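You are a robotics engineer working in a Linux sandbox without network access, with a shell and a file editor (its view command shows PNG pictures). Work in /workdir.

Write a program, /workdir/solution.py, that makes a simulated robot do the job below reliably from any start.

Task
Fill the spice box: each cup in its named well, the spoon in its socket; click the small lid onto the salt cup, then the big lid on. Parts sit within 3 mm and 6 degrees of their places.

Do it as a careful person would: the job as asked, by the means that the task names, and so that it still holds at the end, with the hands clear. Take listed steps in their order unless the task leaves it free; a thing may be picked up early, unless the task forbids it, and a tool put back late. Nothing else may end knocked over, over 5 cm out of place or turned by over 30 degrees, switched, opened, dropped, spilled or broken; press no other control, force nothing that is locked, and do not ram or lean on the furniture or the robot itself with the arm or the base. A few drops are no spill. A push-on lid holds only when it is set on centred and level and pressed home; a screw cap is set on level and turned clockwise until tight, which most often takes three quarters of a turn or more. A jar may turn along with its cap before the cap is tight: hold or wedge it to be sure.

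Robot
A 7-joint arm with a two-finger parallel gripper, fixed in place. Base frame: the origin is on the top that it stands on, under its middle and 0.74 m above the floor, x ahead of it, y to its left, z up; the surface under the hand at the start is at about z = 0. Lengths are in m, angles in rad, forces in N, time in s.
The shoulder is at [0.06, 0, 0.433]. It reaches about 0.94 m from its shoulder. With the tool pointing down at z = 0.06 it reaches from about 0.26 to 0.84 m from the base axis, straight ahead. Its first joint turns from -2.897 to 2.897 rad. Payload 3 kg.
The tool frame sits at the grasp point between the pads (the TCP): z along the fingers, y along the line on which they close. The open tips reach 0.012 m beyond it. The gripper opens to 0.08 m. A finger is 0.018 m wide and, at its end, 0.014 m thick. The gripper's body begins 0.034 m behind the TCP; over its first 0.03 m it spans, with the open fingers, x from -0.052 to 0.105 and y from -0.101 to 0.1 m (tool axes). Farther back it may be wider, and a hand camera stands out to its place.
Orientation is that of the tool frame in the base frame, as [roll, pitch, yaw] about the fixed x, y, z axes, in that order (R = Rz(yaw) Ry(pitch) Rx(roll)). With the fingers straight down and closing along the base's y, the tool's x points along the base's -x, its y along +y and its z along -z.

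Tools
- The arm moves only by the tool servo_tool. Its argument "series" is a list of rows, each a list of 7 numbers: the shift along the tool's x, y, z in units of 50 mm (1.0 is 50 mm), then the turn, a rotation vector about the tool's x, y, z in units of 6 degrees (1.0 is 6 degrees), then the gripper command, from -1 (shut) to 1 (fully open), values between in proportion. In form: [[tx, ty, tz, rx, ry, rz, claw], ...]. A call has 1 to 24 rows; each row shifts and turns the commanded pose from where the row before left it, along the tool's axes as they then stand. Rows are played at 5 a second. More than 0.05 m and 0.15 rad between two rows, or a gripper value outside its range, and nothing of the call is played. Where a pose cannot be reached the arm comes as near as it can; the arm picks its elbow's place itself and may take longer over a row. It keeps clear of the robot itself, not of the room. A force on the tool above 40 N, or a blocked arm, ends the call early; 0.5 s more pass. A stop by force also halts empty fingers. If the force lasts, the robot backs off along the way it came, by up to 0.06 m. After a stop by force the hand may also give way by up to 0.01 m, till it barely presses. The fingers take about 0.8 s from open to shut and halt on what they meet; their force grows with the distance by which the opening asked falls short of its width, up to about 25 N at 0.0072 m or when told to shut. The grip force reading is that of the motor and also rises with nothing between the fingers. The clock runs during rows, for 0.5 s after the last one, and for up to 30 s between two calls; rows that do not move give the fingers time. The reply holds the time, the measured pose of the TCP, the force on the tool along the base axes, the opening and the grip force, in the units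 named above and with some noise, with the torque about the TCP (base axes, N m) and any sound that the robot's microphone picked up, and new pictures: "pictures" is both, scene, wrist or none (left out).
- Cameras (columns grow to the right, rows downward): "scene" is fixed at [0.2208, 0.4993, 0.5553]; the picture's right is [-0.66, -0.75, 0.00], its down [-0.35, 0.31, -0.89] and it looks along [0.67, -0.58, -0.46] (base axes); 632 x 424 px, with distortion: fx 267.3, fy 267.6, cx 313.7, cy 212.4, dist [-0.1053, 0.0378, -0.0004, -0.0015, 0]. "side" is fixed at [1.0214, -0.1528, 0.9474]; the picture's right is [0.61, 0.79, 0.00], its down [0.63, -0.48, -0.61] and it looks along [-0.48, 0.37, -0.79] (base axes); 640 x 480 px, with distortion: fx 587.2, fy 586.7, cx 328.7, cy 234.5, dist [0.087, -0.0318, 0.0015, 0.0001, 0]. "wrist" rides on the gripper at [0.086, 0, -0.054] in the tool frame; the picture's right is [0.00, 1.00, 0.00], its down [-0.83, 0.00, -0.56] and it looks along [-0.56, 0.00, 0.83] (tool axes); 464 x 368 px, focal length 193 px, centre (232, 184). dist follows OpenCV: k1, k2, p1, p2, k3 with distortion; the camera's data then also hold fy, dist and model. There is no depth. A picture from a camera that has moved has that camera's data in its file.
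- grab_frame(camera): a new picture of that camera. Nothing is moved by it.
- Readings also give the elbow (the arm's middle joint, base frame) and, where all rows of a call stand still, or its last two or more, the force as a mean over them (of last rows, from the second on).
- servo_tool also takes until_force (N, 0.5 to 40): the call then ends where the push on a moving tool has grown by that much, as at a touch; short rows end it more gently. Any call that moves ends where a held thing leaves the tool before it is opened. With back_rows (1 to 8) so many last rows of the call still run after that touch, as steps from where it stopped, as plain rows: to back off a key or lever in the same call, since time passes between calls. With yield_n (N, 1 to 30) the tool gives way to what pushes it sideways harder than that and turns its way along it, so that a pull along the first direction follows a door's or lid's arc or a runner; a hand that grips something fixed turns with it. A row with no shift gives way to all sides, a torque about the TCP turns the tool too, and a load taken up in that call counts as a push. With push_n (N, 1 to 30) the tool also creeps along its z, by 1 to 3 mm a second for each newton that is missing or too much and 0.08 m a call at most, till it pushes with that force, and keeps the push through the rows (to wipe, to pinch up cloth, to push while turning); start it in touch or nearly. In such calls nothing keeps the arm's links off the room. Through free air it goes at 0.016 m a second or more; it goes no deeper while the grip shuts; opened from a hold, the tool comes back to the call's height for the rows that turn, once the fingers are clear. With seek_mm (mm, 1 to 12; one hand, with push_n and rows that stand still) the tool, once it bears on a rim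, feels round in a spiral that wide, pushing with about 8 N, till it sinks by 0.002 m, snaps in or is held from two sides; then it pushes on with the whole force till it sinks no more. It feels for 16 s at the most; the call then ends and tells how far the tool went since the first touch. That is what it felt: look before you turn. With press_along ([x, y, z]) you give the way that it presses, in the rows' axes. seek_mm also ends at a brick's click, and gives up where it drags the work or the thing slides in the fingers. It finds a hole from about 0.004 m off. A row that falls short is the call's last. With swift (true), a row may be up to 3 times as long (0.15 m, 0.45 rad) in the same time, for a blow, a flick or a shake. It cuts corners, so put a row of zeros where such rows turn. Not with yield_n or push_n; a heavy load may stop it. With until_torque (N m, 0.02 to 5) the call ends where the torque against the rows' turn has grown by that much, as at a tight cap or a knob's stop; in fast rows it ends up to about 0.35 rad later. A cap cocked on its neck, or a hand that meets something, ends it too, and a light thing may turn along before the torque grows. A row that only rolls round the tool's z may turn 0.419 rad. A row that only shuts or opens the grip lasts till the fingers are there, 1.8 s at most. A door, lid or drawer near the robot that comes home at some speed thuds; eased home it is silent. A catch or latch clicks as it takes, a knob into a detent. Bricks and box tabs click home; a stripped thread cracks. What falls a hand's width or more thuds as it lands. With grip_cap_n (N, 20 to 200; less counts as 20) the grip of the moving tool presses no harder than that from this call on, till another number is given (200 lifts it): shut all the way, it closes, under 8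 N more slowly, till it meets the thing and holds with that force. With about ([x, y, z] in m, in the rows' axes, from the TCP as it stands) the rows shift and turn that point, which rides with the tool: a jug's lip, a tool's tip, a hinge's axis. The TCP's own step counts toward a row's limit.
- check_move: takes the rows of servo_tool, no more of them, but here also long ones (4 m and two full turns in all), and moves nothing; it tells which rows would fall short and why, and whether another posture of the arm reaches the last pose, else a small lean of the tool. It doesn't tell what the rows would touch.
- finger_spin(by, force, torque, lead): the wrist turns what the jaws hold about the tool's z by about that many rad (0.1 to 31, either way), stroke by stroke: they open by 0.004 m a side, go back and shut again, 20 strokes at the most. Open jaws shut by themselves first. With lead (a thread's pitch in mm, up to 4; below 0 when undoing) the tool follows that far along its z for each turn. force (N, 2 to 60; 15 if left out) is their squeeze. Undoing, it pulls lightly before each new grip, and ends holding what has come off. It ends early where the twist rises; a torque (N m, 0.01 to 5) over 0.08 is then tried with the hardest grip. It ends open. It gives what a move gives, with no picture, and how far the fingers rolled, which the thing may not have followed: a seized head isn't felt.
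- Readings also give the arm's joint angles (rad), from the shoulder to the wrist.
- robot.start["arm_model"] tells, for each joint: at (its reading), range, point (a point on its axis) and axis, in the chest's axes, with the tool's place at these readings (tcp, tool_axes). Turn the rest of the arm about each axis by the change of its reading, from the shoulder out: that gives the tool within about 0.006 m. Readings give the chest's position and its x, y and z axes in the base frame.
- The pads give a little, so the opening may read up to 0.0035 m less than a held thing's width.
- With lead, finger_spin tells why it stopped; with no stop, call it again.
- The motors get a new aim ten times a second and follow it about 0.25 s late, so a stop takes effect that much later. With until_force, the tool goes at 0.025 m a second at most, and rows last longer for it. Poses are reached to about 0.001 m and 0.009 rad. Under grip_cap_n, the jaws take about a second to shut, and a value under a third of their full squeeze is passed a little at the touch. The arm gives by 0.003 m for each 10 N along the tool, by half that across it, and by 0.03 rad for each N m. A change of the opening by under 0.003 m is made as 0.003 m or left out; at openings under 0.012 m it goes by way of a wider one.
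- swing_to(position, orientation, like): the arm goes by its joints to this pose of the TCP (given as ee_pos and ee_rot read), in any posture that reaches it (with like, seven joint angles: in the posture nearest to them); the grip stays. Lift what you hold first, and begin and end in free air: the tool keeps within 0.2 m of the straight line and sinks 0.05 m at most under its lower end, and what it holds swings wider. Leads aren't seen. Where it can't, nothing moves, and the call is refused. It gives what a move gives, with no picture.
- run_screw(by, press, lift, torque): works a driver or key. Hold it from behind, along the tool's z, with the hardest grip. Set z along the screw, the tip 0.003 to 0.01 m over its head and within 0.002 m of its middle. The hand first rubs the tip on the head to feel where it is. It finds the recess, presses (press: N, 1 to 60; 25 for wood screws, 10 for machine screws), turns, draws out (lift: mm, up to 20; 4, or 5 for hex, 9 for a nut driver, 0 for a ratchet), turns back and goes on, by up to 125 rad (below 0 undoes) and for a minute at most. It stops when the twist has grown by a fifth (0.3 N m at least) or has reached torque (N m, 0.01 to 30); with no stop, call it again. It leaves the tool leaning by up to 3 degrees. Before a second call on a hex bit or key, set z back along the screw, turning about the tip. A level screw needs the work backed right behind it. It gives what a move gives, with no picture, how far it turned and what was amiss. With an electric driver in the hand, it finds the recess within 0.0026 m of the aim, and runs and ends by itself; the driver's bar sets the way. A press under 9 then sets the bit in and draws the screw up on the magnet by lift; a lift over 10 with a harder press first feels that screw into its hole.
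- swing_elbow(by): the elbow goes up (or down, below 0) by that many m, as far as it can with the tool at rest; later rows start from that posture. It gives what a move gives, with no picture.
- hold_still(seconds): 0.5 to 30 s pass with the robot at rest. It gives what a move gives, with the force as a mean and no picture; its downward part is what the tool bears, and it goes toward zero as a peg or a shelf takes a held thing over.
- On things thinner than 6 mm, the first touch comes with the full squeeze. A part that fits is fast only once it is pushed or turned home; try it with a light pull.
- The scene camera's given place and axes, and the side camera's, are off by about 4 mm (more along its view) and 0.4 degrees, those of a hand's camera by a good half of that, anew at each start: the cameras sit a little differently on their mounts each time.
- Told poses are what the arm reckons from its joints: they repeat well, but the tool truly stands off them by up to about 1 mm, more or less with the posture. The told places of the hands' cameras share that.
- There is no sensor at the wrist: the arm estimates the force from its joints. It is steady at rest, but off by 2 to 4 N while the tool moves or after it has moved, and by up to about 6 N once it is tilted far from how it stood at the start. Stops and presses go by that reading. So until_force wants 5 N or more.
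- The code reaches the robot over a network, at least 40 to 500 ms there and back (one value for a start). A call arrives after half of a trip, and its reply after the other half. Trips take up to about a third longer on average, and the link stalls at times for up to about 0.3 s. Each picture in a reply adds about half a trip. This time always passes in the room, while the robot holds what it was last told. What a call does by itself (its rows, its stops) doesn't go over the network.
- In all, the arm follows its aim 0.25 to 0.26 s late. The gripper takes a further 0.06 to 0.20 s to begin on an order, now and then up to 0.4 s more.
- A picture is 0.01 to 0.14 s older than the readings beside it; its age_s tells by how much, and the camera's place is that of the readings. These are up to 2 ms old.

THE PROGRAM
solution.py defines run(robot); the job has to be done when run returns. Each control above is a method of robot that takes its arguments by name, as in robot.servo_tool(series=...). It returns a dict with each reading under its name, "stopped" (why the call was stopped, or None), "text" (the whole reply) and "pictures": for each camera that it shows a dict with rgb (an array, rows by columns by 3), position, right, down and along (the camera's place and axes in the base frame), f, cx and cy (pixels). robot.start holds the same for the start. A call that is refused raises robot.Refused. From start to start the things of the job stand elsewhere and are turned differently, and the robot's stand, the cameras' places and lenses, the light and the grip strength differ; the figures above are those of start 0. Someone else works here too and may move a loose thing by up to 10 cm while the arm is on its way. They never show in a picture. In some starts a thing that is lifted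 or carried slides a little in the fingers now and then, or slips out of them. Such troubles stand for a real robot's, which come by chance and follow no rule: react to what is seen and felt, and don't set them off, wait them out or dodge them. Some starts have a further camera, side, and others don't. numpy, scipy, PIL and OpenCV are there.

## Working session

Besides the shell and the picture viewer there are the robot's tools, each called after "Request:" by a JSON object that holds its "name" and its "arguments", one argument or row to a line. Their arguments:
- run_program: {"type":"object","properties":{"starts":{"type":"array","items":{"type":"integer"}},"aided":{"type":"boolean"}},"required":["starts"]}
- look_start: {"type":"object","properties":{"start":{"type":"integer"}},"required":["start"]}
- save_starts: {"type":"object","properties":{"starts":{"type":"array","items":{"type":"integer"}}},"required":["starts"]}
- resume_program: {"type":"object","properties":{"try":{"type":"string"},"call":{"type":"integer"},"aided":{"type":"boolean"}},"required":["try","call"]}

Start 0 reads:
t: 0.0
ee_pos: [0.4564, 0.3103, 0.3319]
ee_rot: [-3.141, 0.0, -3.14]
ft_force: [0.0, 0.0, 0.0]
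ft_torque: [0.0, 0.0, 0.0]
finger_gap: 0.0799
grip_force: 0.0
joint angles: [0.648, 0.003, 0.016, 2.342, 0.0, 0.796, 0.663]
elbow: [0.126, 0.0509, 0.7491]
chest position: [-0.0, 0.0002, 0.433]
chest axes: [[1.0, 0.0002, 0.0], [-0.0002, 1.0, 0.0], [0.0, 0.0, 1.0]]
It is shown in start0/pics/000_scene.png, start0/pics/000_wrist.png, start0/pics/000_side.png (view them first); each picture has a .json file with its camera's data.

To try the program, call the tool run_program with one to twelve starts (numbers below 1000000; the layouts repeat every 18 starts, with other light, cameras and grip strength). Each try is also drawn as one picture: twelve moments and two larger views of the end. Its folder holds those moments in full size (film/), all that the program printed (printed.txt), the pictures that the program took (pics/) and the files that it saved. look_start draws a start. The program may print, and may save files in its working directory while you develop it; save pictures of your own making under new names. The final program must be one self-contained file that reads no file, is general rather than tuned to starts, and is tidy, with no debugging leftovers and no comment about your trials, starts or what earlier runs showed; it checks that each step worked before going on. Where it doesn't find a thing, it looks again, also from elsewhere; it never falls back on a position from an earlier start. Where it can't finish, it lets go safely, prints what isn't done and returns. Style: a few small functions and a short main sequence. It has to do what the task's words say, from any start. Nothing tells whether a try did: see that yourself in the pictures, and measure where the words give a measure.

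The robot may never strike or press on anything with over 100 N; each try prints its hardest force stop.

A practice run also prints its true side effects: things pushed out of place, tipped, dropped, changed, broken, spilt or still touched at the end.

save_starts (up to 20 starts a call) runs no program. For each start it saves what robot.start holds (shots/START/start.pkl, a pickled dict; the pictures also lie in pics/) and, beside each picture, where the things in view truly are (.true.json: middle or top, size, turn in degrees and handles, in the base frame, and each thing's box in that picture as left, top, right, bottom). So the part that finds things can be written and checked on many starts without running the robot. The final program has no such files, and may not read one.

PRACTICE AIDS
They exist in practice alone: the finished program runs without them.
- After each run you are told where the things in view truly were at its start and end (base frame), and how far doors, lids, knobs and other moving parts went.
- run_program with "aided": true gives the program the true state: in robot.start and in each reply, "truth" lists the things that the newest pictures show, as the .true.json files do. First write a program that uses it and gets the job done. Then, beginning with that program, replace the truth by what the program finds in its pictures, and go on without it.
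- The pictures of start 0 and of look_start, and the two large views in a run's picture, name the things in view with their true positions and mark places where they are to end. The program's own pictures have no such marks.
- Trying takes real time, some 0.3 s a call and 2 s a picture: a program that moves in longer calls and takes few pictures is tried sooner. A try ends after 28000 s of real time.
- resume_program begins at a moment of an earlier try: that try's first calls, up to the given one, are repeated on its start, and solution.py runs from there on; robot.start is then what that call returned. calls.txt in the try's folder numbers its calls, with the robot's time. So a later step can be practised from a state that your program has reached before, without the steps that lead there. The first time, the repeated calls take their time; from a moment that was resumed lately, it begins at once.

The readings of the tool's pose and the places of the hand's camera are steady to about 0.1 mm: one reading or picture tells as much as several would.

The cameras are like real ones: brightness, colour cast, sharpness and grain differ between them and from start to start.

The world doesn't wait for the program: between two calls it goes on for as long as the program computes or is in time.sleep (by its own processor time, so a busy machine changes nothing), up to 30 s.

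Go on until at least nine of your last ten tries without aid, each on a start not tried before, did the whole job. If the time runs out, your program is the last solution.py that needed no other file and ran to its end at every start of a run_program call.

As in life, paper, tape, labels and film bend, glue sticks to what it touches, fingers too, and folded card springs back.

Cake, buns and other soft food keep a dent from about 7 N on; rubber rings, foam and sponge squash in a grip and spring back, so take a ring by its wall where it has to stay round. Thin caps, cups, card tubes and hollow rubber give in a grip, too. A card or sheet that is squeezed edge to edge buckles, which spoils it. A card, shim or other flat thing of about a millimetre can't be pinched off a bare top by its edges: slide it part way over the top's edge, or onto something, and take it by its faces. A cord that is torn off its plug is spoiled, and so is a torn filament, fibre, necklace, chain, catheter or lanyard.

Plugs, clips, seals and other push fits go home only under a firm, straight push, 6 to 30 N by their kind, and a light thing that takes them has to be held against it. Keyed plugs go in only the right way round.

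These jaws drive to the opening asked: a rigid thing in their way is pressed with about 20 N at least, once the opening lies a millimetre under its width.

```bash
cd /workdir; ls -laR . | head -50; for f in start0/pics/*.json; do echo $f; cat $f; echo; done; nproc; free -g; python3 -c "import numpy, scipy, cv2, PIL; print(numpy.__version__, scipy.__version__, cv2.__version__, PIL.__version__)"; pip list 2>/dev/null
```

```text
.:
total 16
drwxr-xr-x  4 agent agent 4096 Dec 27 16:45 .
drwxr-xr-x 22 root  root  4096 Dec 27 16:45 ..
drwxr-xr-x  2 agent agent 4096 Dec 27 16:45 pics
drwxr-xr-x  3 agent agent 4096 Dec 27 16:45 start0

./pics:
total 8
drwxr-xr-x 2 agent agent 4096 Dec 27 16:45 .
drwxr-xr-x 4 agent agent 4096 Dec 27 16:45 ..

./start0:
total 12
drwxr-xr-x 3 agent agent 4096 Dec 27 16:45 .
drwxr-xr-x 4 agent agent 4096 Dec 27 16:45 ..
drwxr-xr-x 2 agent agent 4096 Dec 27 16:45 pics

./start0/pics:
total 992
drwxr-xr-x 2 agent agent   4096 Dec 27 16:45 .
drwxr-xr-x 3 agent agent   4096 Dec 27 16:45 ..
-rw-r--r-- 1 agent agent    279 Jan  1  1970 000_scene.json
-rw-r--r-- 1 agent agent 370199 Jan  1  1970 000_scene.png
-rw-r--r-- 1 agent agent    273 Jan  1  1970 000_side.json
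-rw-r--r-- 1 agent agent 379940 Jan  1  1970 000_side.png
-rw-r--r-- 1 agent agent    194 Jan  1  1970 000_wrist.json
-rw-r--r-- 1 agent agent 239808 Jan  1  1970 000_wrist.png
start0/pics/000_scene.json
{"position": [0.2208, 0.4993, 0.5553], "right": [-0.6598, -0.7515, 0.0], "down": [-0.3492, 0.3066, -0.8855], "along": [0.6654, -0.5842, -0.4647], "f": 267.3, "cx": 313.7, "cy": 212.4, "fy": 267.6, "dist": [-0.1053, 0.0378, -0.0004, -0.0015, 0], "model": "radial", "age_s": 0.053}
start0/pics/000_side.json
{"position": [1.0214, -0.1528, 0.9474], "right": [0.6067, 0.7949, 0.0], "down": [0.6302, -0.481, -0.6094], "along": [-0.4844, 0.3698, -0.7928], "f": 587.2, "cx": 328.7, "cy": 234.5, "fy": 586.7, "dist": [0.087, -0.0318, 0.0015, 0.0001, 0], "model": "radial", "age_s": 0.02}
start0/pics/000_wrist.json
{"position": [0.371, 0.3105, 0.3861], "right": [-0.0005, 1.0, 0.0001], "down": [0.8268, 0.0004, 0.5624], "along": [0.5624, 0.0005, -0.8268], "f": 193.1, "cx": 232.0, "cy": 184.0, "age_s": 0.043}
2
               total        used        free      shared  buff/cache   available
Mem:               3           0           3           0           0           3
Swap:              0           0           0
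2.3.5 1.16.1 4.12.0 12.3.0
```

View /workdir/start0/pics/000_scene.png

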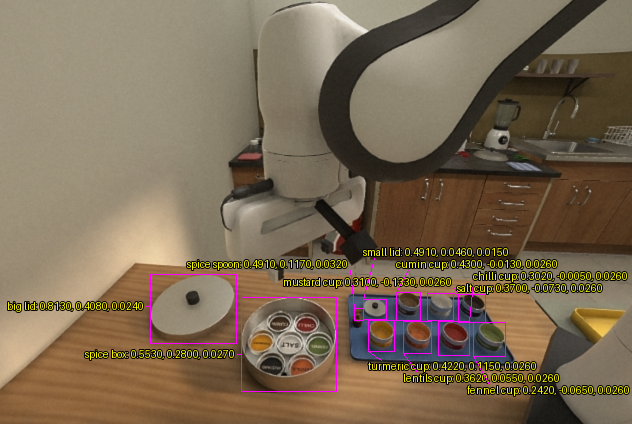

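View /workdir/start0/pics/000_wrist.png

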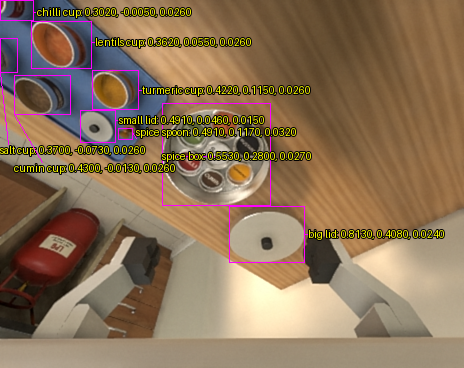

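View /workdir/start0/pics/000_side.png

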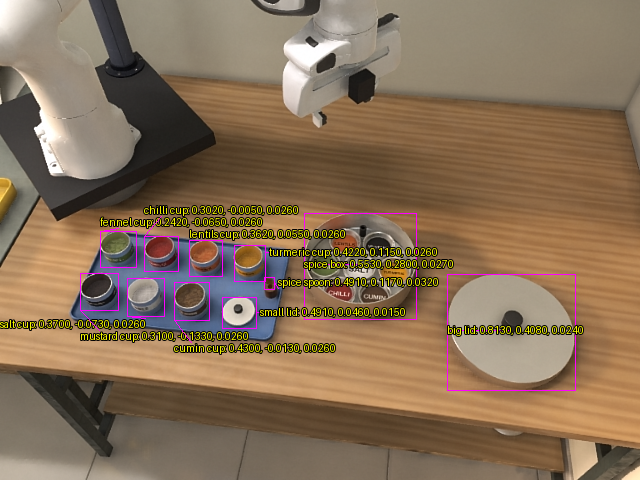

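Request:
{"name": "save_starts", "arguments": {
  "starts": [0,1,2,3,4,5,6,7,8,9,10,11,12,13,14,15,16,17]
}}

```text
shots/0: start.pkl, pics/000_scene.true.json, pics/000_wrist.true.json, pics/000_side.true.json
shots/1: start.pkl, pics/000_scene.true.json, pics/000_wrist.true.json, pics/000_side.true.json
shots/2: start.pkl, pics/000_scene.true.json, pics/000_wrist.true.json, pics/000_side.true.json
shots/3: start.pkl, pics/000_scene.true.json, pics/000_wrist.true.json, pics/000_side.true.json
shots/4: start.pkl, pics/000_scene.true.json, pics/000_wrist.true.json, pics/000_side.true.json
shots/5: start.pkl, pics/000_scene.true.json, pics/000_wrist.true.json, pics/000_side.true.json
shots/6: start.pkl, pics/000_scene.true.json, pics/000_wrist.true.json, pics/000_side.true.json
shots/7: start.pkl, pics/000_scene.true.json, pics/000_wrist.true.json, pics/000_side.true.json
shots/8: start.pkl, pics/000_scene.true.json, pics/000_wrist.true.json, pics/000_side.true.json
shots/9: start.pkl, pics/000_scene.true.json, pics/000_wrist.true.json, pics/000_side.true.json
shots/10: start.pkl, pics/000_scene.true.json, pics/000_wrist.true.json, pics/000_side.true.json
shots/11: start.pkl, pics/000_scene.true.json, pics/000_wrist.true.json, pics/000_side.true.json
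shots/12: start.pkl, pics/000_scene.true.json, pics/000_wrist.true.json, pics/000_side.true.json
shots/13: start.pkl, pics/000_scene.true.json, pics/000_wrist.true.json, pics/000_side.true.json
shots/14: start.pkl, pics/000_scene.true.json, pics/000_wrist.true.json, pics/000_side.true.json
shots/15: start.pkl, pics/000_scene.true.json, pics/000_wrist.true.json, pics/000_side.true.json
shots/16: start.pkl, pics/000_scene.true.json, pics/000_wrist.true.json, pics/000_side.true.json
shots/17: start.pkl, pics/000_scene.true.json, pics/000_wrist.true.json, pics/000_side.true.json
```

```bash
cd /workdir; ls -la shots/0 shots/0/pics; cat shots/0/pics/000_side.true.json; echo; python3 -c "
import pickle
d=pickle.load(open('shots/0/start.pkl','rb'))
for k,v in d.items():
    if k=='pictures':
        for c,p in v.items():
            print(c,{kk:(vv if kk!='rgb' else vv.shape) for kk,vv in p.items()})
    else: print(k,repr(v))
"
```

```text
shots/0:
total 2204
drwxr-xr-x  3 agent agent    4096 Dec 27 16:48 .
drwxr-xr-x 20 agent agent    4096 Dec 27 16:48 ..
drwxr-xr-x  2 agent agent    4096 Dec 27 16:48 pics
-rw-r--r--  1 agent agent 2241018 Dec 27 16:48 start.pkl

shots/0/pics:
total 1004
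drwxr-xr-x 2 agent agent   4096 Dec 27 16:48 .
drwxr-xr-x 3 agent agent   4096 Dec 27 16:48 ..
-rw-r--r-- 1 agent agent    279 Jan  1  1970 000_scene.json
-rw-r--r-- 1 agent agent 370366 Jan  1  1970 000_scene.png
-rw-r--r-- 1 agent agent   1899 Jan  1  1970 000_scene.true.json
-rw-r--r-- 1 agent agent    273 Jan  1  1970 000_side.json
-rw-r--r-- 1 agent agent 383278 Jan  1  1970 000_side.png
-rw-r--r-- 1 agent agent   1898 Jan  1  1970 000_side.true.json
-rw-r--r-- 1 agent agent    194 Jan  1  1970 000_wrist.json
-rw-r--r-- 1 agent agent 236727 Jan  1  1970 000_wrist.png
-rw-r--r-- 1 agent agent   1820 Jan  1  1970 000_wrist.true.json
{"time_s": 0.0, "things": [{"name": "spice box", "centre": [0.553, 0.28, 0.027], "size": [0.208, 0.208, 0.054], "yaw": 46.0, "tilt": 0, "foot_top_z": [0.0, 0.054], "box": [304, 213, 416, 319]}, {"name": "salt cup", "centre": [0.37, -0.073, 0.026], "size": [0.054, 0.054, 0.044], "yaw": 45.0, "tilt": 0, "foot_top_z": [0.004, 0.048], "box": [127, 278, 164, 316]}, {"name": "turmeric cup", "centre": [0.422, 0.115, 0.026], "size": [0.054, 0.054, 0.044], "yaw": 45.0, "tilt": 0, "foot_top_z": [0.004, 0.048], "box": [234, 245, 265, 281]}, {"name": "mustard cup", "centre": [0.31, -0.133, 0.026], "size": [0.054, 0.054, 0.044], "yaw": 45.0, "tilt": 0, "foot_top_z": [0.004, 0.048], "box": [80, 273, 118, 310]}, {"name": "lentils cup", "centre": [0.362, 0.055, 0.026], "size": [0.054, 0.054, 0.044], "yaw": 45.0, "tilt": 0, "foot_top_z": [0.004, 0.048], "box": [189, 240, 222, 276]}, {"name": "fennel cup", "centre": [0.242, -0.065, 0.026], "size": [0.054, 0.054, 0.044], "yaw": 45.0, "tilt": 0, "foot_top_z": [0.004, 0.048], "box": [100, 231, 136, 267]}, {"name": "chilli cup", "centre": [0.302, -0.005, 0.026], "size": [0.054, 0.054, 0.044], "yaw": 45.0, "tilt":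 0, "foot_top_z": [0.004, 0.048], "box": [144, 236, 178, 271]}, {"name": "cumin cup", "centre": [0.43, -0.013, 0.026], "size": [0.054, 0.054, 0.044], "yaw": 45.0, "tilt": 0, "foot_top_z": [0.004, 0.048], "box": [174, 282, 209, 320]}, {"name": "spice spoon", "centre": [0.491, 0.117, 0.032], "size": [0.02, 0.006, 0.055], "yaw": 45.0, "tilt": 0, "foot_top_z": [0.004, 0.059], "box": [264, 277, 274, 289]}, {"name": "small lid", "centre": [0.491, 0.046, 0.015], "size": [0.06, 0.06, 0.022], "yaw": 45.0, "tilt": 0, "foot_top_z": [0.004, 0.026], "box": [222, 297, 256, 328]}, {"name": "big lid", "centre": [0.813, 0.408, 0.024], "size": [0.214, 0.214, 0.049], "yaw": 33.0, "tilt": 0, "foot_top_z": [0.0, 0.049], "box": [447, 274, 575, 390]}]}
stopped None
text 't: 0.0\nee_pos: [0.4564, 0.3103, 0.3319]\nee_rot: [-3.141, 0.0, -3.14]\nft_force: [0.0, 0.0, 0.0]\nft_torque: [0.0, 0.0, 0.0]\nfinger_gap: 0.0799\ngrip_force: 0.0\njoint angles: [0.648, 0.003, 0.016, 2.342, 0.0, 0.796, 0.663]\nelbow: [0.126, 0.0509, 0.7491]\nchest position: [-0.0, 0.0002, 0.433]\nchest axes: [[1.0, 0.0002, 0.0], [-0.0002, 1.0, 0.0], [0.0, 0.0, 1.0]]'
t 0.0
ee_pos [0.4564, 0.3103, 0.3319]
ee_rot [-3.141, 0.0, -3.14]
ft_force [0.0, 0.0, 0.0]
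ft_torque [0.0, 0.0, 0.0]
finger_gap 0.0799
grip_force 0.0
joint angles [0.648, 0.003, 0.016, 2.342, 0.0, 0.796, 0.663]
elbow [0.126, 0.0509, 0.7491]
chest position [-0.0, 0.0002, 0.433]
chest axes [[1.0, 0.0002, 0.0], [-0.0002, 1.0, 0.0], [0.0, 0.0, 1.0]]
scene {'position': array([0.2208, 0.4993, 0.5553]), 'right': array([-0.6598, -0.7515,  0.    ]), 'down': array([-0.3492,  0.3066, -0.8855]), 'along': array([ 0.6654, -0.5842, -0.4647]), 'f': 267.3, 'cx': 313.7, 'cy': 212.4, 'fy': 267.6, 'dist': array([-0.1053,  0.0378, -0.0004, -0.0015,  0.    ]), 'model': 'radial', 'age_s': 0.053, 'rgb': (424, 632, 3)}
wrist {'position': array([0.371 , 0.3105, 0.3861]), 'right': array([-5.e-04,  1.e+00,  1.e-04]), 'down': array([8.268e-01, 4.000e-04, 5.624e-01]), 'along': array([ 5.624e-01,  5.000e-04, -8.268e-01]), 'f': 193.1, 'cx': 232.0, 'cy': 184.0, 'age_s': 0.043, 'rgb': (368, 464, 3)}
side {'position': array([ 1.0214, -0.1528,  0.9474]), 'right': array([0.6067, 0.7949, 0.    ]), 'down': array([ 0.6302, -0.481 , -0.6094]), 'along': array([-0.4844,  0.3698, -0.7928]), 'f': 587.2, 'cx': 328.7, 'cy': 234.5, 'fy': 586.7, 'dist': array([ 0.087 , -0.0318,  0.0015,  0.0001,  0.    ]), 'model': 'radial', 'age_s': 0.02, 'rgb': (480, 640, 3)}
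arm_model {'at': [0.64839, 0.00279, 0.01553, 2.3431, -0.00017, 0.7957, 0.66323], 'range': [[-2.86234, 2.86234], [-1.72788, 1.72788], [-2.86234, 2.86234], [0.10472, 3.03687], [-2.86234, 2.86234], [-0.57596, 3.12414], [-3.64774, 2.07694]], 'point': [[0.06, 0.0, 0.0], [0.06, 0.0, 0.0], [0.0607, 0.0005, 0.316], [0.1257, 0.0514, 0.3158], [0.3872, 0.256, 0.106], [0.3872, 0.256, 0.106], [0.4565, 0.3102, -0.001]], 'axis': [[0.0, 0.0, 1.0], [-0.6039, 0.7971, 0.0], [0.0022, 0.0017, 1.0], [-0.6162, 0.7876, 0.0], [0.5626, 0.4402, -0.6998], [-0.6163, 0.7875, -0.0001], [0.0, -0.0001, -1.0]], 'slides': [False, False, False, False, False, False, False], 'tcp': [0.4565, 0.3102, -0.101], 'tool_axes': [[-1.0, -0.0007, 0.0], [-0.0007, 1.0, -0.0001], [0.0, -0.0001, -1.0]]}
```

```bash
cd /workdir; python3 -c "
import pickle,json,os
import numpy as np
for s in range(18):
    d=pickle.load(open(f'shots/{s}/start.pkl','rb'))
    print('---',s,d['ee_pos'],d['ee_rot'], d.get('chest_position'))
    for c,p in d['pictures'].items():
        print('  ',c,p['rgb'].shape,np.round(p['position'],3),np.round(p['along'],2),p['f'],p.get('dist'))
"
```

```text
--- 0 [0.4564, 0.3103, 0.3319] [-3.141, 0.0, -3.14] None
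   scene (424, 632, 3) [0.221 0.499 0.555] [ 0.67 -0.58 -0.46] 267.3 [-0.1053  0.0378 -0.0004 -0.0015  0.    ]
   wrist (368, 464, 3) [0.371 0.31  0.386] [ 0.56  0.   -0.83] 193.1 None
   side (480, 640, 3) [ 1.021 -0.153  0.947] [-0.48  0.37 -0.79] 587.2 [ 0.087  -0.0318  0.0015  0.0001  0.    ]
--- 1 [-0.0357, 0.5183, 0.28] [3.14, 0.0, 3.142] None
   scene (424, 632, 3) [0.22  0.65  0.715] [ 0.03 -0.26 -0.96] 293.9 [-0.1053  0.0378 -0.0004 -0.0015  0.    ]
   wrist (368, 464, 3) [-0.121  0.518  0.334] [ 0.56  0.   -0.83] 193.1 None
   side (480, 640, 3) [0.86  0.425 0.854] [-0.69 -0.03 -0.73] 526.1 [ 0.087  -0.0318  0.0015  0.0001  0.    ]
--- 2 [0.4257, -0.1612, 0.2631] [3.142, 0.002, -3.14] None
   scene (424, 632, 3) [0.4   0.649 0.715] [ 0.36 -0.58 -0.73] 306.6 [-0.1053  0.0378 -0.0004 -0.0015  0.    ]
   wrist (368, 464, 3) [ 0.34  -0.161  0.317] [ 0.56  0.   -0.83] 193.1 None
   side (480, 640, 3) [ 1.166 -0.095  0.858] [-0.65  0.32 -0.68] 564.1 [ 0.087  -0.0318  0.0015  0.0001  0.    ]
--- 3 [0.3089, -0.3734, 0.3422] [3.14, 0.0, -3.14] None
   scene (424, 632, 3) [0.4   0.499 0.715] [ 0.14 -0.59 -0.8 ] 263.2 [-0.1053  0.0378 -0.0004 -0.0015  0.    ]
   wrist (368, 464, 3) [ 0.223 -0.374  0.396] [ 0.56  0.   -0.83] 193.1 None
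   side (480, 640, 3) [ 1.139 -0.278  0.694] [-0.74  0.16 -0.66] 471.5 [ 0.087  -0.0318  0.0015  0.0001  0.    ]
--- 4 [0.4853, -0.0025, 0.2913] [3.141, 0.0, -3.141] None
   scene (424, 632, 3) [0.05  0.649 0.715] [ 0.05 -0.55 -0.83] 251.9 [-0.1053  0.0378 -0.0004 -0.0015  0.    ]
   wrist (368, 464, 3) [ 0.4   -0.002  0.345] [ 0.56  0.   -0.83] 193.1 None
   side (480, 640, 3) [ 1.248 -0.176  0.912] [-0.75  0.26 -0.6 ] 647.7 [ 0.087  -0.0318  0.0015  0.0001  0.    ]
--- 5 [0.3885, 0.3917, 0.2991] [-3.141, 0.0, -3.142] None
   scene (424, 632, 3) [0.051 0.5   0.555] [ 0.63 -0.11 -0.77] 319.3 [-0.1053  0.0378 -0.0004 -0.0015  0.    ]
   wrist (368, 464, 3) [0.303 0.392 0.353] [ 0.56 -0.   -0.83] 193.1 None
   side (480, 640, 3) [ 0.444 -0.299  0.794] [-0.29  0.6  -0.75] 506.3 [ 0.087  -0.0318  0.0015  0.0001  0.    ]
--- 6 [0.514, 0.2221, 0.3036] [3.141, 0.0, -3.141] None
   scene (424, 632, 3) [ 0.221 -0.65   0.715] [ 0.52  0.4  -0.75] 262.7 [-0.1053  0.0378 -0.0004 -0.0015  0.    ]
   wrist (368, 464, 3) [0.428 0.223 0.358] [ 0.56 -0.   -0.83] 193.1 None
   side (480, 640, 3) [ 0.992 -1.232  1.016] [-0.33  0.79 -0.51] 647.7 [ 0.087  -0.0318  0.0015  0.0001  0.    ]
--- 7 [0.5274, -0.1804, 0.2947] [-3.141, 0.0, -3.141] None
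   scene (424, 632, 3) [ 0.4   -0.499  0.555] [-0.11  0.57 -0.82] 347.4 [-0.1053  0.0378 -0.0004 -0.0015  0.    ]
   wrist (368, 464, 3) [ 0.442 -0.181  0.349] [ 0.56  0.   -0.83] 193.1 None
   side (480, 640, 3) [-0.442 -0.641  1.106] [ 0.53  0.34 -0.77] 647.7 [ 0.087  -0.0318  0.0015  0.0001  0.    ]
--- 8 [0.5431, -0.058, 0.244] [3.142, 0.0, -3.141] None
   scene (424, 632, 3) [0.4   0.499 0.715] [-0.07 -0.47 -0.88] 328.0 [-0.1053  0.0378 -0.0004 -0.0015  0.    ]
   wrist (368, 464, 3) [ 0.458 -0.058  0.298] [ 0.56  0.   -0.83] 193.1 None
   side (480, 640, 3) [-0.152 -0.817  0.869] [ 0.37  0.68 -0.63] 647.7 [ 0.087  -0.0318  0.0015  0.0001  0.    ]
--- 9 [0.4556, 0.1385, 0.289] [3.141, 0.0, -3.141] None
   scene (424, 632, 3) [0.22  0.499 0.555] [ 0.43 -0.59 -0.69] 332.9 [-0.1053  0.0378 -0.0004 -0.0015  0.    ]
   wrist (368, 464, 3) [0.37  0.138 0.343] [ 0.56  0.   -0.83] 193.1 None
   side (480, 640, 3) [ 0.753 -0.433  0.892] [-0.37  0.54 -0.75] 548.7 [ 0.087  -0.0318  0.0015  0.0001  0.    ]
--- 10 [0.5047, -0.2427, 0.2468] [3.138, -0.002, 3.14] None
   scene (424, 632, 3) [ 0.05  -0.649  0.715] [ 0.03  0.71 -0.7 ] 318.9 [-0.1053  0.0378 -0.0004 -0.0015  0.    ]
   wrist (368, 464, 3) [ 0.419 -0.243  0.301] [ 0.56  0.   -0.83] 193.1 None
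   side (480, 640, 3) [-0.142 -0.94   1.432] [ 0.3   0.57 -0.76] 647.7 [ 0.087  -0.0318  0.0015  0.0001  0.    ]
--- 11 [0.3871, 0.2919, 0.2712] [3.141, 0.0, -3.138] None
   scene (424, 632, 3) [ 0.221 -0.649  0.715] [ 0.51  0.46 -0.73] 299.2 [-0.1053  0.0378 -0.0004 -0.0015  0.    ]
   wrist (368, 464, 3) [0.302 0.291 0.325] [ 0.56  0.   -0.83] 193.1 None
   side (480, 640, 3) [ 0.97  -0.195  0.892] [-0.51  0.45 -0.74] 599.2 [ 0.087  -0.0318  0.0015  0.0001  0.    ]
--- 12 [0.4842, -0.0254, 0.2744] [-3.142, -0.002, 3.14] None
   scene (424, 632, 3) [0.4   0.499 0.555] [-0.2  -0.59 -0.78] 266.1 [-0.1053  0.0378 -0.0004 -0.0015  0.    ]
   wrist (368, 464, 3) [ 0.398 -0.026  0.328] [ 0.56 -0.   -0.83] 193.1 None
   side (480, 640, 3) [0.849 0.846 0.736] [-0.42 -0.62 -0.67] 559.1 [ 0.087  -0.0318  0.0015  0.0001  0.    ]
--- 13 [0.4156, 0.3191, 0.2716] [-3.142, 0.0, 3.142] None
   scene (424, 632, 3) [0.22  0.649 0.555] [ 0.18 -0.64 -0.75] 357.1 [-0.1053  0.0378 -0.0004 -0.0015  0.    ]
   wrist (368, 464, 3) [0.33  0.319 0.326] [ 0.56 -0.   -0.83] 193.1 None
   side (480, 640, 3) [0.165 1.174 1.096] [ 0.16 -0.67 -0.73] 647.7 [ 0.087  -0.0318  0.0015  0.0001  0.    ]
--- 14 [0.2309, -0.3734, 0.2812] [3.141, 0.0, -3.141] None
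   scene (424, 632, 3) [ 0.4   -0.649  0.555] [ 0.06  0.52 -0.85] 273.2 [-0.1053  0.0378 -0.0004 -0.0015  0.    ]
   wrist (368, 464, 3) [ 0.146 -0.374  0.335] [ 0.56 -0.   -0.83] 193.1 None
   side (480, 640, 3) [ 0.833 -0.868  0.821] [-0.3   0.67 -0.68] 577.9 [ 0.087  -0.0318  0.0015  0.0001  0.    ]
--- 15 [0.3066, 0.427, 0.3491] [3.141, 0.0, 3.14] None
   scene (424, 632, 3) [0.051 0.5   0.555] [ 0.64 -0.09 -0.76] 311.1 [-0.1053  0.0378 -0.0004 -0.0015  0.    ]
   wrist (368, 464, 3) [0.22  0.427 0.403] [ 0.56  0.   -0.83] 193.1 None
   side (480, 640, 3) [ 0.925 -0.015  0.723] [-0.71  0.3  -0.63] 577.6 [ 0.087  -0.0318  0.0015  0.0001  0.    ]
--- 16 [0.448, -0.0678, 0.3368] [-3.141, 0.0, -3.14] None
   scene (424, 632, 3) [0.22  0.499 0.555] [ 0.42 -0.69 -0.59] 325.9 [-0.1053  0.0378 -0.0004 -0.0015  0.    ]
   wrist (368, 464, 3) [ 0.362 -0.068  0.391] [ 0.56  0.   -0.83] 193.1 None
   side (480, 640, 3) [ 1.148 -0.485  1.114] [-0.52  0.48 -0.71] 647.7 [ 0.087  -0.0318  0.0015  0.0001  0.    ]
--- 17 [-0.135, -0.5421, 0.3014] [-3.141, 0.0, -3.142] None
   scene (424, 632, 3) [ 0.4   -0.5    0.715] [-0.39  0.04 -0.92] 255.4 [-0.1053  0.0378 -0.0004 -0.0015  0.    ]
   wrist (368, 464, 3) [-0.221 -0.542  0.356] [ 0.56 -0.   -0.83] 193.1 None
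   side (480, 640, 3) [-0.496 -1.1    0.683] [ 0.62  0.62 -0.48] 589.1 [ 0.087  -0.0318  0.0015  0.0001  0.    ]
```

```bash
cd /workdir; mkdir -p dev viz; cat > dev/common.py <<'E'
import pickle,json,os,glob
import numpy as np, cv2
def load(s):
    d=pickle.load(open(f'/workdir/shots/{s}/start.pkl','rb'))
    T={}
    for f in glob.glob(f'/workdir/shots/{s}/pics/*.true.json'):
        for t in json.load(open(f))['things']:
            T[t['name']]=t
    return d,T
def mont(ims,cols,pad=2):
    h=max(i.shape[0] for i in ims); w=max(i.shape[1] for i in ims)
    rows=(len(ims)+cols-1)//cols
    M=np.zeros((rows*(h+pad),cols*(w+pad),3),np.uint8)
    for k,i in enumerate(ims):
        if i.ndim==2: i=np.dstack([i]*3)
        r,c=divmod(k,cols); M[r*(h+pad):r*(h+pad)+i.shape[0],c*(w+pad):c*(w+pad)+i.shape[1]]=i
    return M
def save(name,im):
    cv2.imwrite('/workdir/viz/'+name+'.png',im[...,::-1] if im.ndim==3 else im)
E
cd dev; python3 -c "
from common import *
for s in range(18):
    d,T=load(s)
    print('---',s)
    for n,t in T.items():
        if 'cup' in n and n!='salt cup': print('  ',n[:4],t['centre'][:2],end='')
    print()
    for n,t in T.items():
        if 'cup' in n and n!='salt cup': continue
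        print('  ',n,t['centre'],t['size'],t['yaw'],t['foot_top_z'])
for k in range(3):
    ims=[load(s)[0]['pictures']['side']['rgb'] for s in range(6*k,6*k+6)]
    save(f'side{k}',mont(ims,3))
    ims=[load(s)[0]['pictures']['scene']['rgb'] for s in range(6*k,6*k+6)]
    save(f'scene{k}',mont(ims,3))
ims=[load(s)[0]['pictures']['wrist']['rgb'] for s in range(18)]
save('wrist',mont(ims,5))
"
```

```text
--- 0
   turm [0.422, 0.115]   must [0.31, -0.133]   lent [0.362, 0.055]   fenn [0.242, -0.065]   chil [0.302, -0.005]   cumi [0.43, -0.013]
   spice box [0.553, 0.28, 0.027] [0.208, 0.208, 0.054] 46.0 [0.0, 0.054]
   salt cup [0.37, -0.073, 0.026] [0.054, 0.054, 0.044] 45.0 [0.004, 0.048]
   spice spoon [0.491, 0.117, 0.032] [0.02, 0.006, 0.055] 45.0 [0.004, 0.059]
   small lid [0.491, 0.046, 0.015] [0.06, 0.06, 0.022] 45.0 [0.004, 0.026]
   big lid [0.813, 0.408, 0.024] [0.214, 0.214, 0.049] 33.0 [0.0, 0.049]
--- 1
   turm [0.267, 0.28]   must [0.363, 0.025]   lent [0.267, 0.195]   fenn [0.267, 0.025]   chil [0.267, 0.11]   cumi [0.363, 0.195]
   spice box [0.28, 0.496, 0.027] [0.208, 0.208, 0.054] 80.0 [0.0, 0.054]
   salt cup [0.363, 0.11, 0.026] [0.054, 0.054, 0.044] 90.0 [0.004, 0.048]
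   spice spoon [0.315, 0.33, 0.032] [0.02, 0.006, 0.055] 90.0 [0.004, 0.059]
   small lid [0.365, 0.28, 0.015] [0.06, 0.06, 0.022] 90.0 [0.004, 0.026]
   big lid [0.276, 0.784, 0.024] [0.214, 0.214, 0.049] 92.0 [0.0, 0.049]
--- 2
   turm [0.387, 0.151]   must [0.274, -0.098]   lent [0.327, 0.091]   fenn [0.206, -0.03]   chil [0.267, 0.03]   cumi [0.395, 0.023]
   spice box [0.531, 0.302, 0.027] [0.208, 0.208, 0.054] 56.0 [0.0, 0.054]
   salt cup [0.334, -0.037, 0.026] [0.054, 0.054, 0.044] 45.0 [0.004, 0.048]
   spice spoon [0.456, 0.152, 0.032] [0.02, 0.006, 0.055] 45.0 [0.004, 0.059]
   small lid [0.456, 0.081, 0.015] [0.06, 0.06, 0.022] 45.0 [0.004, 0.026]
   big lid [0.744, 0.467, 0.024] [0.214, 0.214, 0.049] 52.0 [0.0, 0.049]
   blue tray [0.339, 0.035, 0.014] [0.37, 0.2, 0.028] 45.0 [0.0, 0.028]
--- 3
   turm [0.521, -0.124]   must [0.761, -0.252]   lent [0.577, -0.188]   fenn [0.689, -0.316]   chil [0.633, -0.252]   cumi [0.649, -0.125]
   spice box [0.35, 0.04, 0.027] [0.208, 0.208, 0.054] 140.0 [0.0, 0.054]
   salt cup [0.705, -0.188, 0.026] [0.054, 0.054, 0.044] 131.0 [0.004, 0.048]
   spice spoon [0.524, -0.055, 0.032] [0.02, 0.006, 0.055] 131.0 [0.004, 0.059]
   small lid [0.594, -0.059, 0.015] [0.06, 0.06, 0.022] 131.0 [0.004, 0.026]
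   big lid [0.165, 0.271, 0.024] [0.214, 0.214, 0.049] 123.0 [0.0, 0.049]
--- 4
   turm [0.273, 0.069]   must [0.354, -0.191]   lent [0.268, -0.015]   fenn [0.258, -0.185]   chil [0.263, -0.1]   cumi [0.364, -0.021]
   spice box [0.244, 0.29, 0.027] [0.208, 0.208, 0.054] 87.0 [0.0, 0.054]
   salt cup [0.359, -0.106, 0.026] [0.054, 0.054, 0.044] 87.0 [0.004, 0.048]
   spice spoon [0.324, 0.117, 0.032] [0.02, 0.006, 0.055] 87.0 [0.004, 0.059]
   small lid [0.371, 0.064, 0.015] [0.06, 0.06, 0.022] 87.0 [0.004, 0.026]
   big lid [0.301, 0.581, 0.024] [0.214, 0.214, 0.049] 64.0 [0.0, 0.049]
   blue tray [0.314, -0.048, 0.014] [0.37, 0.2, 0.028] 87.0 [0.0, 0.028]
--- 5
   turm [0.267, 0.28]   must [0.363, 0.025]   lent [0.267, 0.195]   fenn [0.267, 0.025]   chil [0.267, 0.11]   cumi [0.363, 0.195]
   spice box [0.254, 0.505, 0.027] [0.208, 0.208, 0.054] 95.0 [0.0, 0.054]
   salt cup [0.363, 0.11, 0.026] [0.054, 0.054, 0.044] 90.0 [0.004, 0.048]
   spice spoon [0.315, 0.33, 0.032] [0.02, 0.006, 0.055] 90.0 [0.004, 0.059]
   small lid [0.365, 0.28, 0.015] [0.06, 0.06, 0.022] 90.0 [0.004, 0.026]
   big lid [0.285, 0.781, 0.024] [0.214, 0.214, 0.049] 93.0 [0.0, 0.049]
   blue tray [0.315, 0.165, 0.014] [0.37, 0.2, 0.028] 90.0 [0.0, 0.028]
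--- 6
   turm [0.387, 0.151]   must [0.274, -0.098]   lent [0.327, 0.091]   fenn [0.206, -0.03]   chil [0.267, 0.03]   cumi [0.395, 0.023]
   spice box [0.548, 0.282, 0.027] [0.208, 0.208, 0.054] 50.0 [0.0, 0.054]
   salt cup [0.334, -0.037, 0.026] [0.054, 0.054, 0.044] 45.0 [0.004, 0.048]
   spice spoon [0.456, 0.152, 0.032] [0.02, 0.006, 0.055] 45.0 [0.004, 0.059]
   small lid [0.456, 0.081, 0.015] [0.06, 0.06, 0.022] 45.0 [0.004, 0.026]
   big lid [0.782, 0.448, 0.024] [0.214, 0.214, 0.049] 36.0 [0.0, 0.049]
   blue tray [0.339, 0.035, 0.014] [0.37, 0.2, 0.028] 45.0 [0.0, 0.028]
--- 7
   turm [0.267, -0.269]   must [0.008, -0.355]   lent [0.182, -0.266]   fenn [0.012, -0.259]   chil [0.097, -0.262]   cumi [0.178, -0.362]
   spice box [0.505, -0.258, 0.027] [0.208, 0.208, 0.054] -1.0 [0.0, 0.054]
   salt cup [0.093, -0.358, 0.026] [0.054, 0.054, 0.044] -2.0 [0.004, 0.048]
   spice spoon [0.315, -0.319, 0.032] [0.02, 0.006, 0.055] -2.0 [0.004, 0.059]
   small lid [0.263, -0.367, 0.015] [0.06, 0.06, 0.022] -2.0 [0.004, 0.026]
   big lid [0.77, -0.272, 0.024] [0.214, 0.214, 0.049] -9.0 [0.0, 0.049]
--- 8
   turm [0.387, 0.009]   must [0.274, -0.239]   lent [0.327, -0.051]   fenn [0.207, -0.171]   chil [0.267, -0.111]   cumi [0.395, -0.119]
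   spice box [0.563, 0.141, 0.027] [0.208, 0.208, 0.054] 41.0 [0.0, 0.054]
   salt cup [0.334, -0.179, 0.026] [0.054, 0.054, 0.044] 45.0 [0.004, 0.048]
   spice spoon [0.456, 0.011, 0.032] [0.02, 0.006, 0.055] 45.0 [0.004, 0.059]
   small lid [0.456, -0.06, 0.015] [0.06, 0.06, 0.022] 45.0 [0.004, 0.026]
   big lid [0.73, 0.324, 0.024] [0.214, 0.214, 0.049] 47.0 [0.0, 0.049]
   blue tray [0.339, -0.106, 0.014] [0.37, 0.2, 0.028] 45.0 [0.0, 0.028]
--- 9
   turm [0.385, 0.064]   must [0.245, -0.17]   lent [0.318, 0.011]   fenn [0.185, -0.095]   chil [0.252, -0.042]   cumi [0.378, -0.064]
   spice box [0.541, 0.244, 0.027] [0.208, 0.208, 0.054] 51.0 [0.0, 0.054]
   salt cup [0.312, -0.117, 0.026] [0.054, 0.054, 0.044] 39.0 [0.004, 0.048]
   spice spoon [0.454, 0.058, 0.032] [0.02, 0.006, 0.055] 39.0 [0.004, 0.059]
   small lid [0.446, -0.013, 0.015] [0.06, 0.06, 0.022] 39.0 [0.004, 0.026]
   big lid [0.728, 0.422, 0.024] [0.214, 0.214, 0.049] 45.0 [0.0, 0.049]
   blue tray [0.325, -0.045, 0.014] [0.37, 0.2, 0.028] 39.0 [0.0, 0.028]
--- 10
   turm [0.387, 0.009]   must [0.274, -0.239]   lent [0.327, -0.051]   fenn [0.207, -0.171]   chil [0.267, -0.111]   cumi [0.395, -0.119]
   spice box [0.557, 0.141, 0.027] [0.208, 0.208, 0.054] 46.0 [0.0, 0.054]
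   salt cup [0.334, -0.179, 0.026] [0.054, 0.054, 0.044] 45.0 [0.004, 0.048]
   spice spoon [0.456, 0.011, 0.032] [0.02, 0.006, 0.055] 45.0 [0.004, 0.059]
   small lid [0.456, -0.06, 0.015] [0.06, 0.06, 0.022] 45.0 [0.004, 0.026]
   big lid [0.795, 0.31, 0.024] [0.214, 0.214, 0.049] 26.0 [0.0, 0.049]
   blue tray [0.339, -0.106, 0.014] [0.37, 0.2, 0.028] 45.0 [0.0, 0.028]
--- 11
   turm [0.387, 0.151]   must [0.274, -0.098]   lent [0.327, 0.091]   fenn [0.206, -0.03]   chil [0.267, 0.03]   cumi [0.395, 0.023]
   spice box [0.523, 0.313, 0.027] [0.208, 0.208, 0.054] 49.0 [0.0, 0.054]
   salt cup [0.334, -0.037, 0.026] [0.054, 0.054, 0.044] 45.0 [0.004, 0.048]
   spice spoon [0.456, 0.152, 0.032] [0.02, 0.006, 0.055] 45.0 [0.004, 0.059]
   small lid [0.456, 0.081, 0.015] [0.06, 0.06, 0.022] 45.0 [0.004, 0.026]
   big lid [0.734, 0.476, 0.024] [0.214, 0.214, 0.049] 46.0 [0.0, 0.049]
   blue tray [0.339, 0.035, 0.014] [0.37, 0.2, 0.028] 45.0 [0.0, 0.028]
--- 12
   turm [0.545, 0.277]   must [0.808, 0.347]   lent [0.629, 0.269]   fenn [0.799, 0.252]   chil [0.714, 0.26]   cumi [0.639, 0.364]
   spice box [0.316, 0.278, 0.027] [0.208, 0.208, 0.054] -159.0 [0.0, 0.054]
   salt cup [0.724, 0.356, 0.026] [0.054, 0.054, 0.044] 174.0 [0.004, 0.048]
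   spice spoon [0.5, 0.33, 0.032] [0.02, 0.006, 0.055] 174.0 [0.004, 0.059]
   small lid [0.555, 0.375, 0.015] [0.06, 0.06, 0.022] 174.0 [0.004, 0.026]
   big lid [0.023, 0.31, 0.024] [0.214, 0.214, 0.049] 173.0 [0.0, 0.049]
--- 13
   turm [0.559, 0.262]   must [0.804, 0.38]   lent [0.644, 0.269]   fenn [0.813, 0.285]   chil [0.728, 0.277]   cumi [0.635, 0.365]
   spice box [0.334, 0.306, 0.027] [0.208, 0.208, 0.054] -176.0 [0.0, 0.054]
   salt cup [0.72, 0.372, 0.026] [0.054, 0.054, 0.044] -175.0 [0.004, 0.048]
   spice spoon [0.505, 0.305, 0.032] [0.02, 0.006, 0.055] -175.0 [0.004, 0.059]
   small lid [0.55, 0.359, 0.015] [0.06, 0.06, 0.022] -175.0 [0.004, 0.026]
   big lid [0.06, 0.293, 0.024] [0.214, 0.214, 0.049] 173.0 [0.0, 0.049]
   blue tray [0.669, 0.32, 0.014] [0.37, 0.2, 0.028] -175.0 [0.0, 0.028]
--- 14
   turm [0.358, -0.22]   must [0.098, -0.301]   lent [0.273, -0.215]   fenn [0.103, -0.206]   chil [0.188, -0.21]   cumi [0.267, -0.311]
   spice box [0.558, -0.258, 0.027] [0.208, 0.208, 0.054] -3.0 [0.0, 0.054]
   salt cup [0.183, -0.306, 0.026] [0.054, 0.054, 0.044] -3.0 [0.004, 0.048]
   spice spoon [0.405, -0.271, 0.032] [0.02, 0.006, 0.055] -3.0 [0.004, 0.059]
   small lid [0.352, -0.318, 0.015] [0.06, 0.06, 0.022] -3.0 [0.004, 0.026]
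   big lid [0.852, -0.262, 0.024] [0.214, 0.214, 0.049] 6.0 [0.0, 0.049]
   blue tray [0.24, -0.261, 0.014] [0.37, 0.2, 0.028] -3.0 [0.0, 0.028]
--- 15
   turm [0.267, 0.28]   must [0.363, 0.025]   lent [0.267, 0.195]   fenn [0.267, 0.025]   chil [0.267, 0.11]   cumi [0.363, 0.195]
   spice box [0.26, 0.492, 0.027] [0.208, 0.208, 0.054] 91.0 [0.0, 0.054]
   salt cup [0.363, 0.11, 0.026] [0.054, 0.054, 0.044] 90.0 [0.004, 0.048]
   spice spoon [0.315, 0.33, 0.032] [0.02, 0.006, 0.055] 90.0 [0.004, 0.059]
   small lid [0.365, 0.28, 0.015] [0.06, 0.06, 0.022] 90.0 [0.004, 0.026]
   big lid [0.289, 0.76, 0.024] [0.214, 0.214, 0.049] 106.0 [0.0, 0.049]
   blue tray [0.315, 0.165, 0.014] [0.37, 0.2, 0.028] 90.0 [0.0, 0.028]
--- 16
   turm [0.371, 0.07]   must [0.266, -0.182]   lent [0.312, 0.008]   fenn [0.196, -0.116]   chil [0.254, -0.054]   cumi [0.382, -0.058]
   spice box [0.544, 0.225, 0.027] [0.208, 0.208, 0.054] 38.0 [0.0, 0.054]
   salt cup [0.324, -0.12, 0.026] [0.054, 0.054, 0.044] 47.0 [0.004, 0.048]
   spice spoon [0.44, 0.074, 0.032] [0.02, 0.006, 0.055] 47.0 [0.004, 0.059]
   small lid [0.442, 0.003, 0.015] [0.06, 0.06, 0.022] 47.0 [0.004, 0.026]
   big lid [0.753, 0.406, 0.024] [0.214, 0.214, 0.049] 43.0 [0.0, 0.049]
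   blue tray [0.327, -0.047, 0.014] [0.37, 0.2, 0.028] 47.0 [0.0, 0.028]
--- 17
   turm [0.115, -0.351]   must [-0.133, -0.239]   lent [0.055, -0.291]   fenn [-0.065, -0.171]   chil [-0.005, -0.231]   cumi [-0.013, -0.359]
   spice box [0.257, -0.519, 0.027] [0.208, 0.208, 0.054] -40.0 [0.0, 0.054]
   salt cup [-0.073, -0.299, 0.026] [0.054, 0.054, 0.044] -45.0 [0.004, 0.048]
   spice spoon [0.117, -0.421, 0.032] [0.02, 0.006, 0.055] -45.0 [0.004, 0.059]
   small lid [0.046, -0.421, 0.015] [0.06, 0.06, 0.022] -45.0 [0.004, 0.026]
   big lid [0.424, -0.734, 0.024] [0.214, 0.214, 0.049] -32.0 [0.0, 0.049]
   blue tray [0.0, -0.304, 0.014] [0.37, 0.2, 0.028] -45.0 [0.0, 0.028]
```

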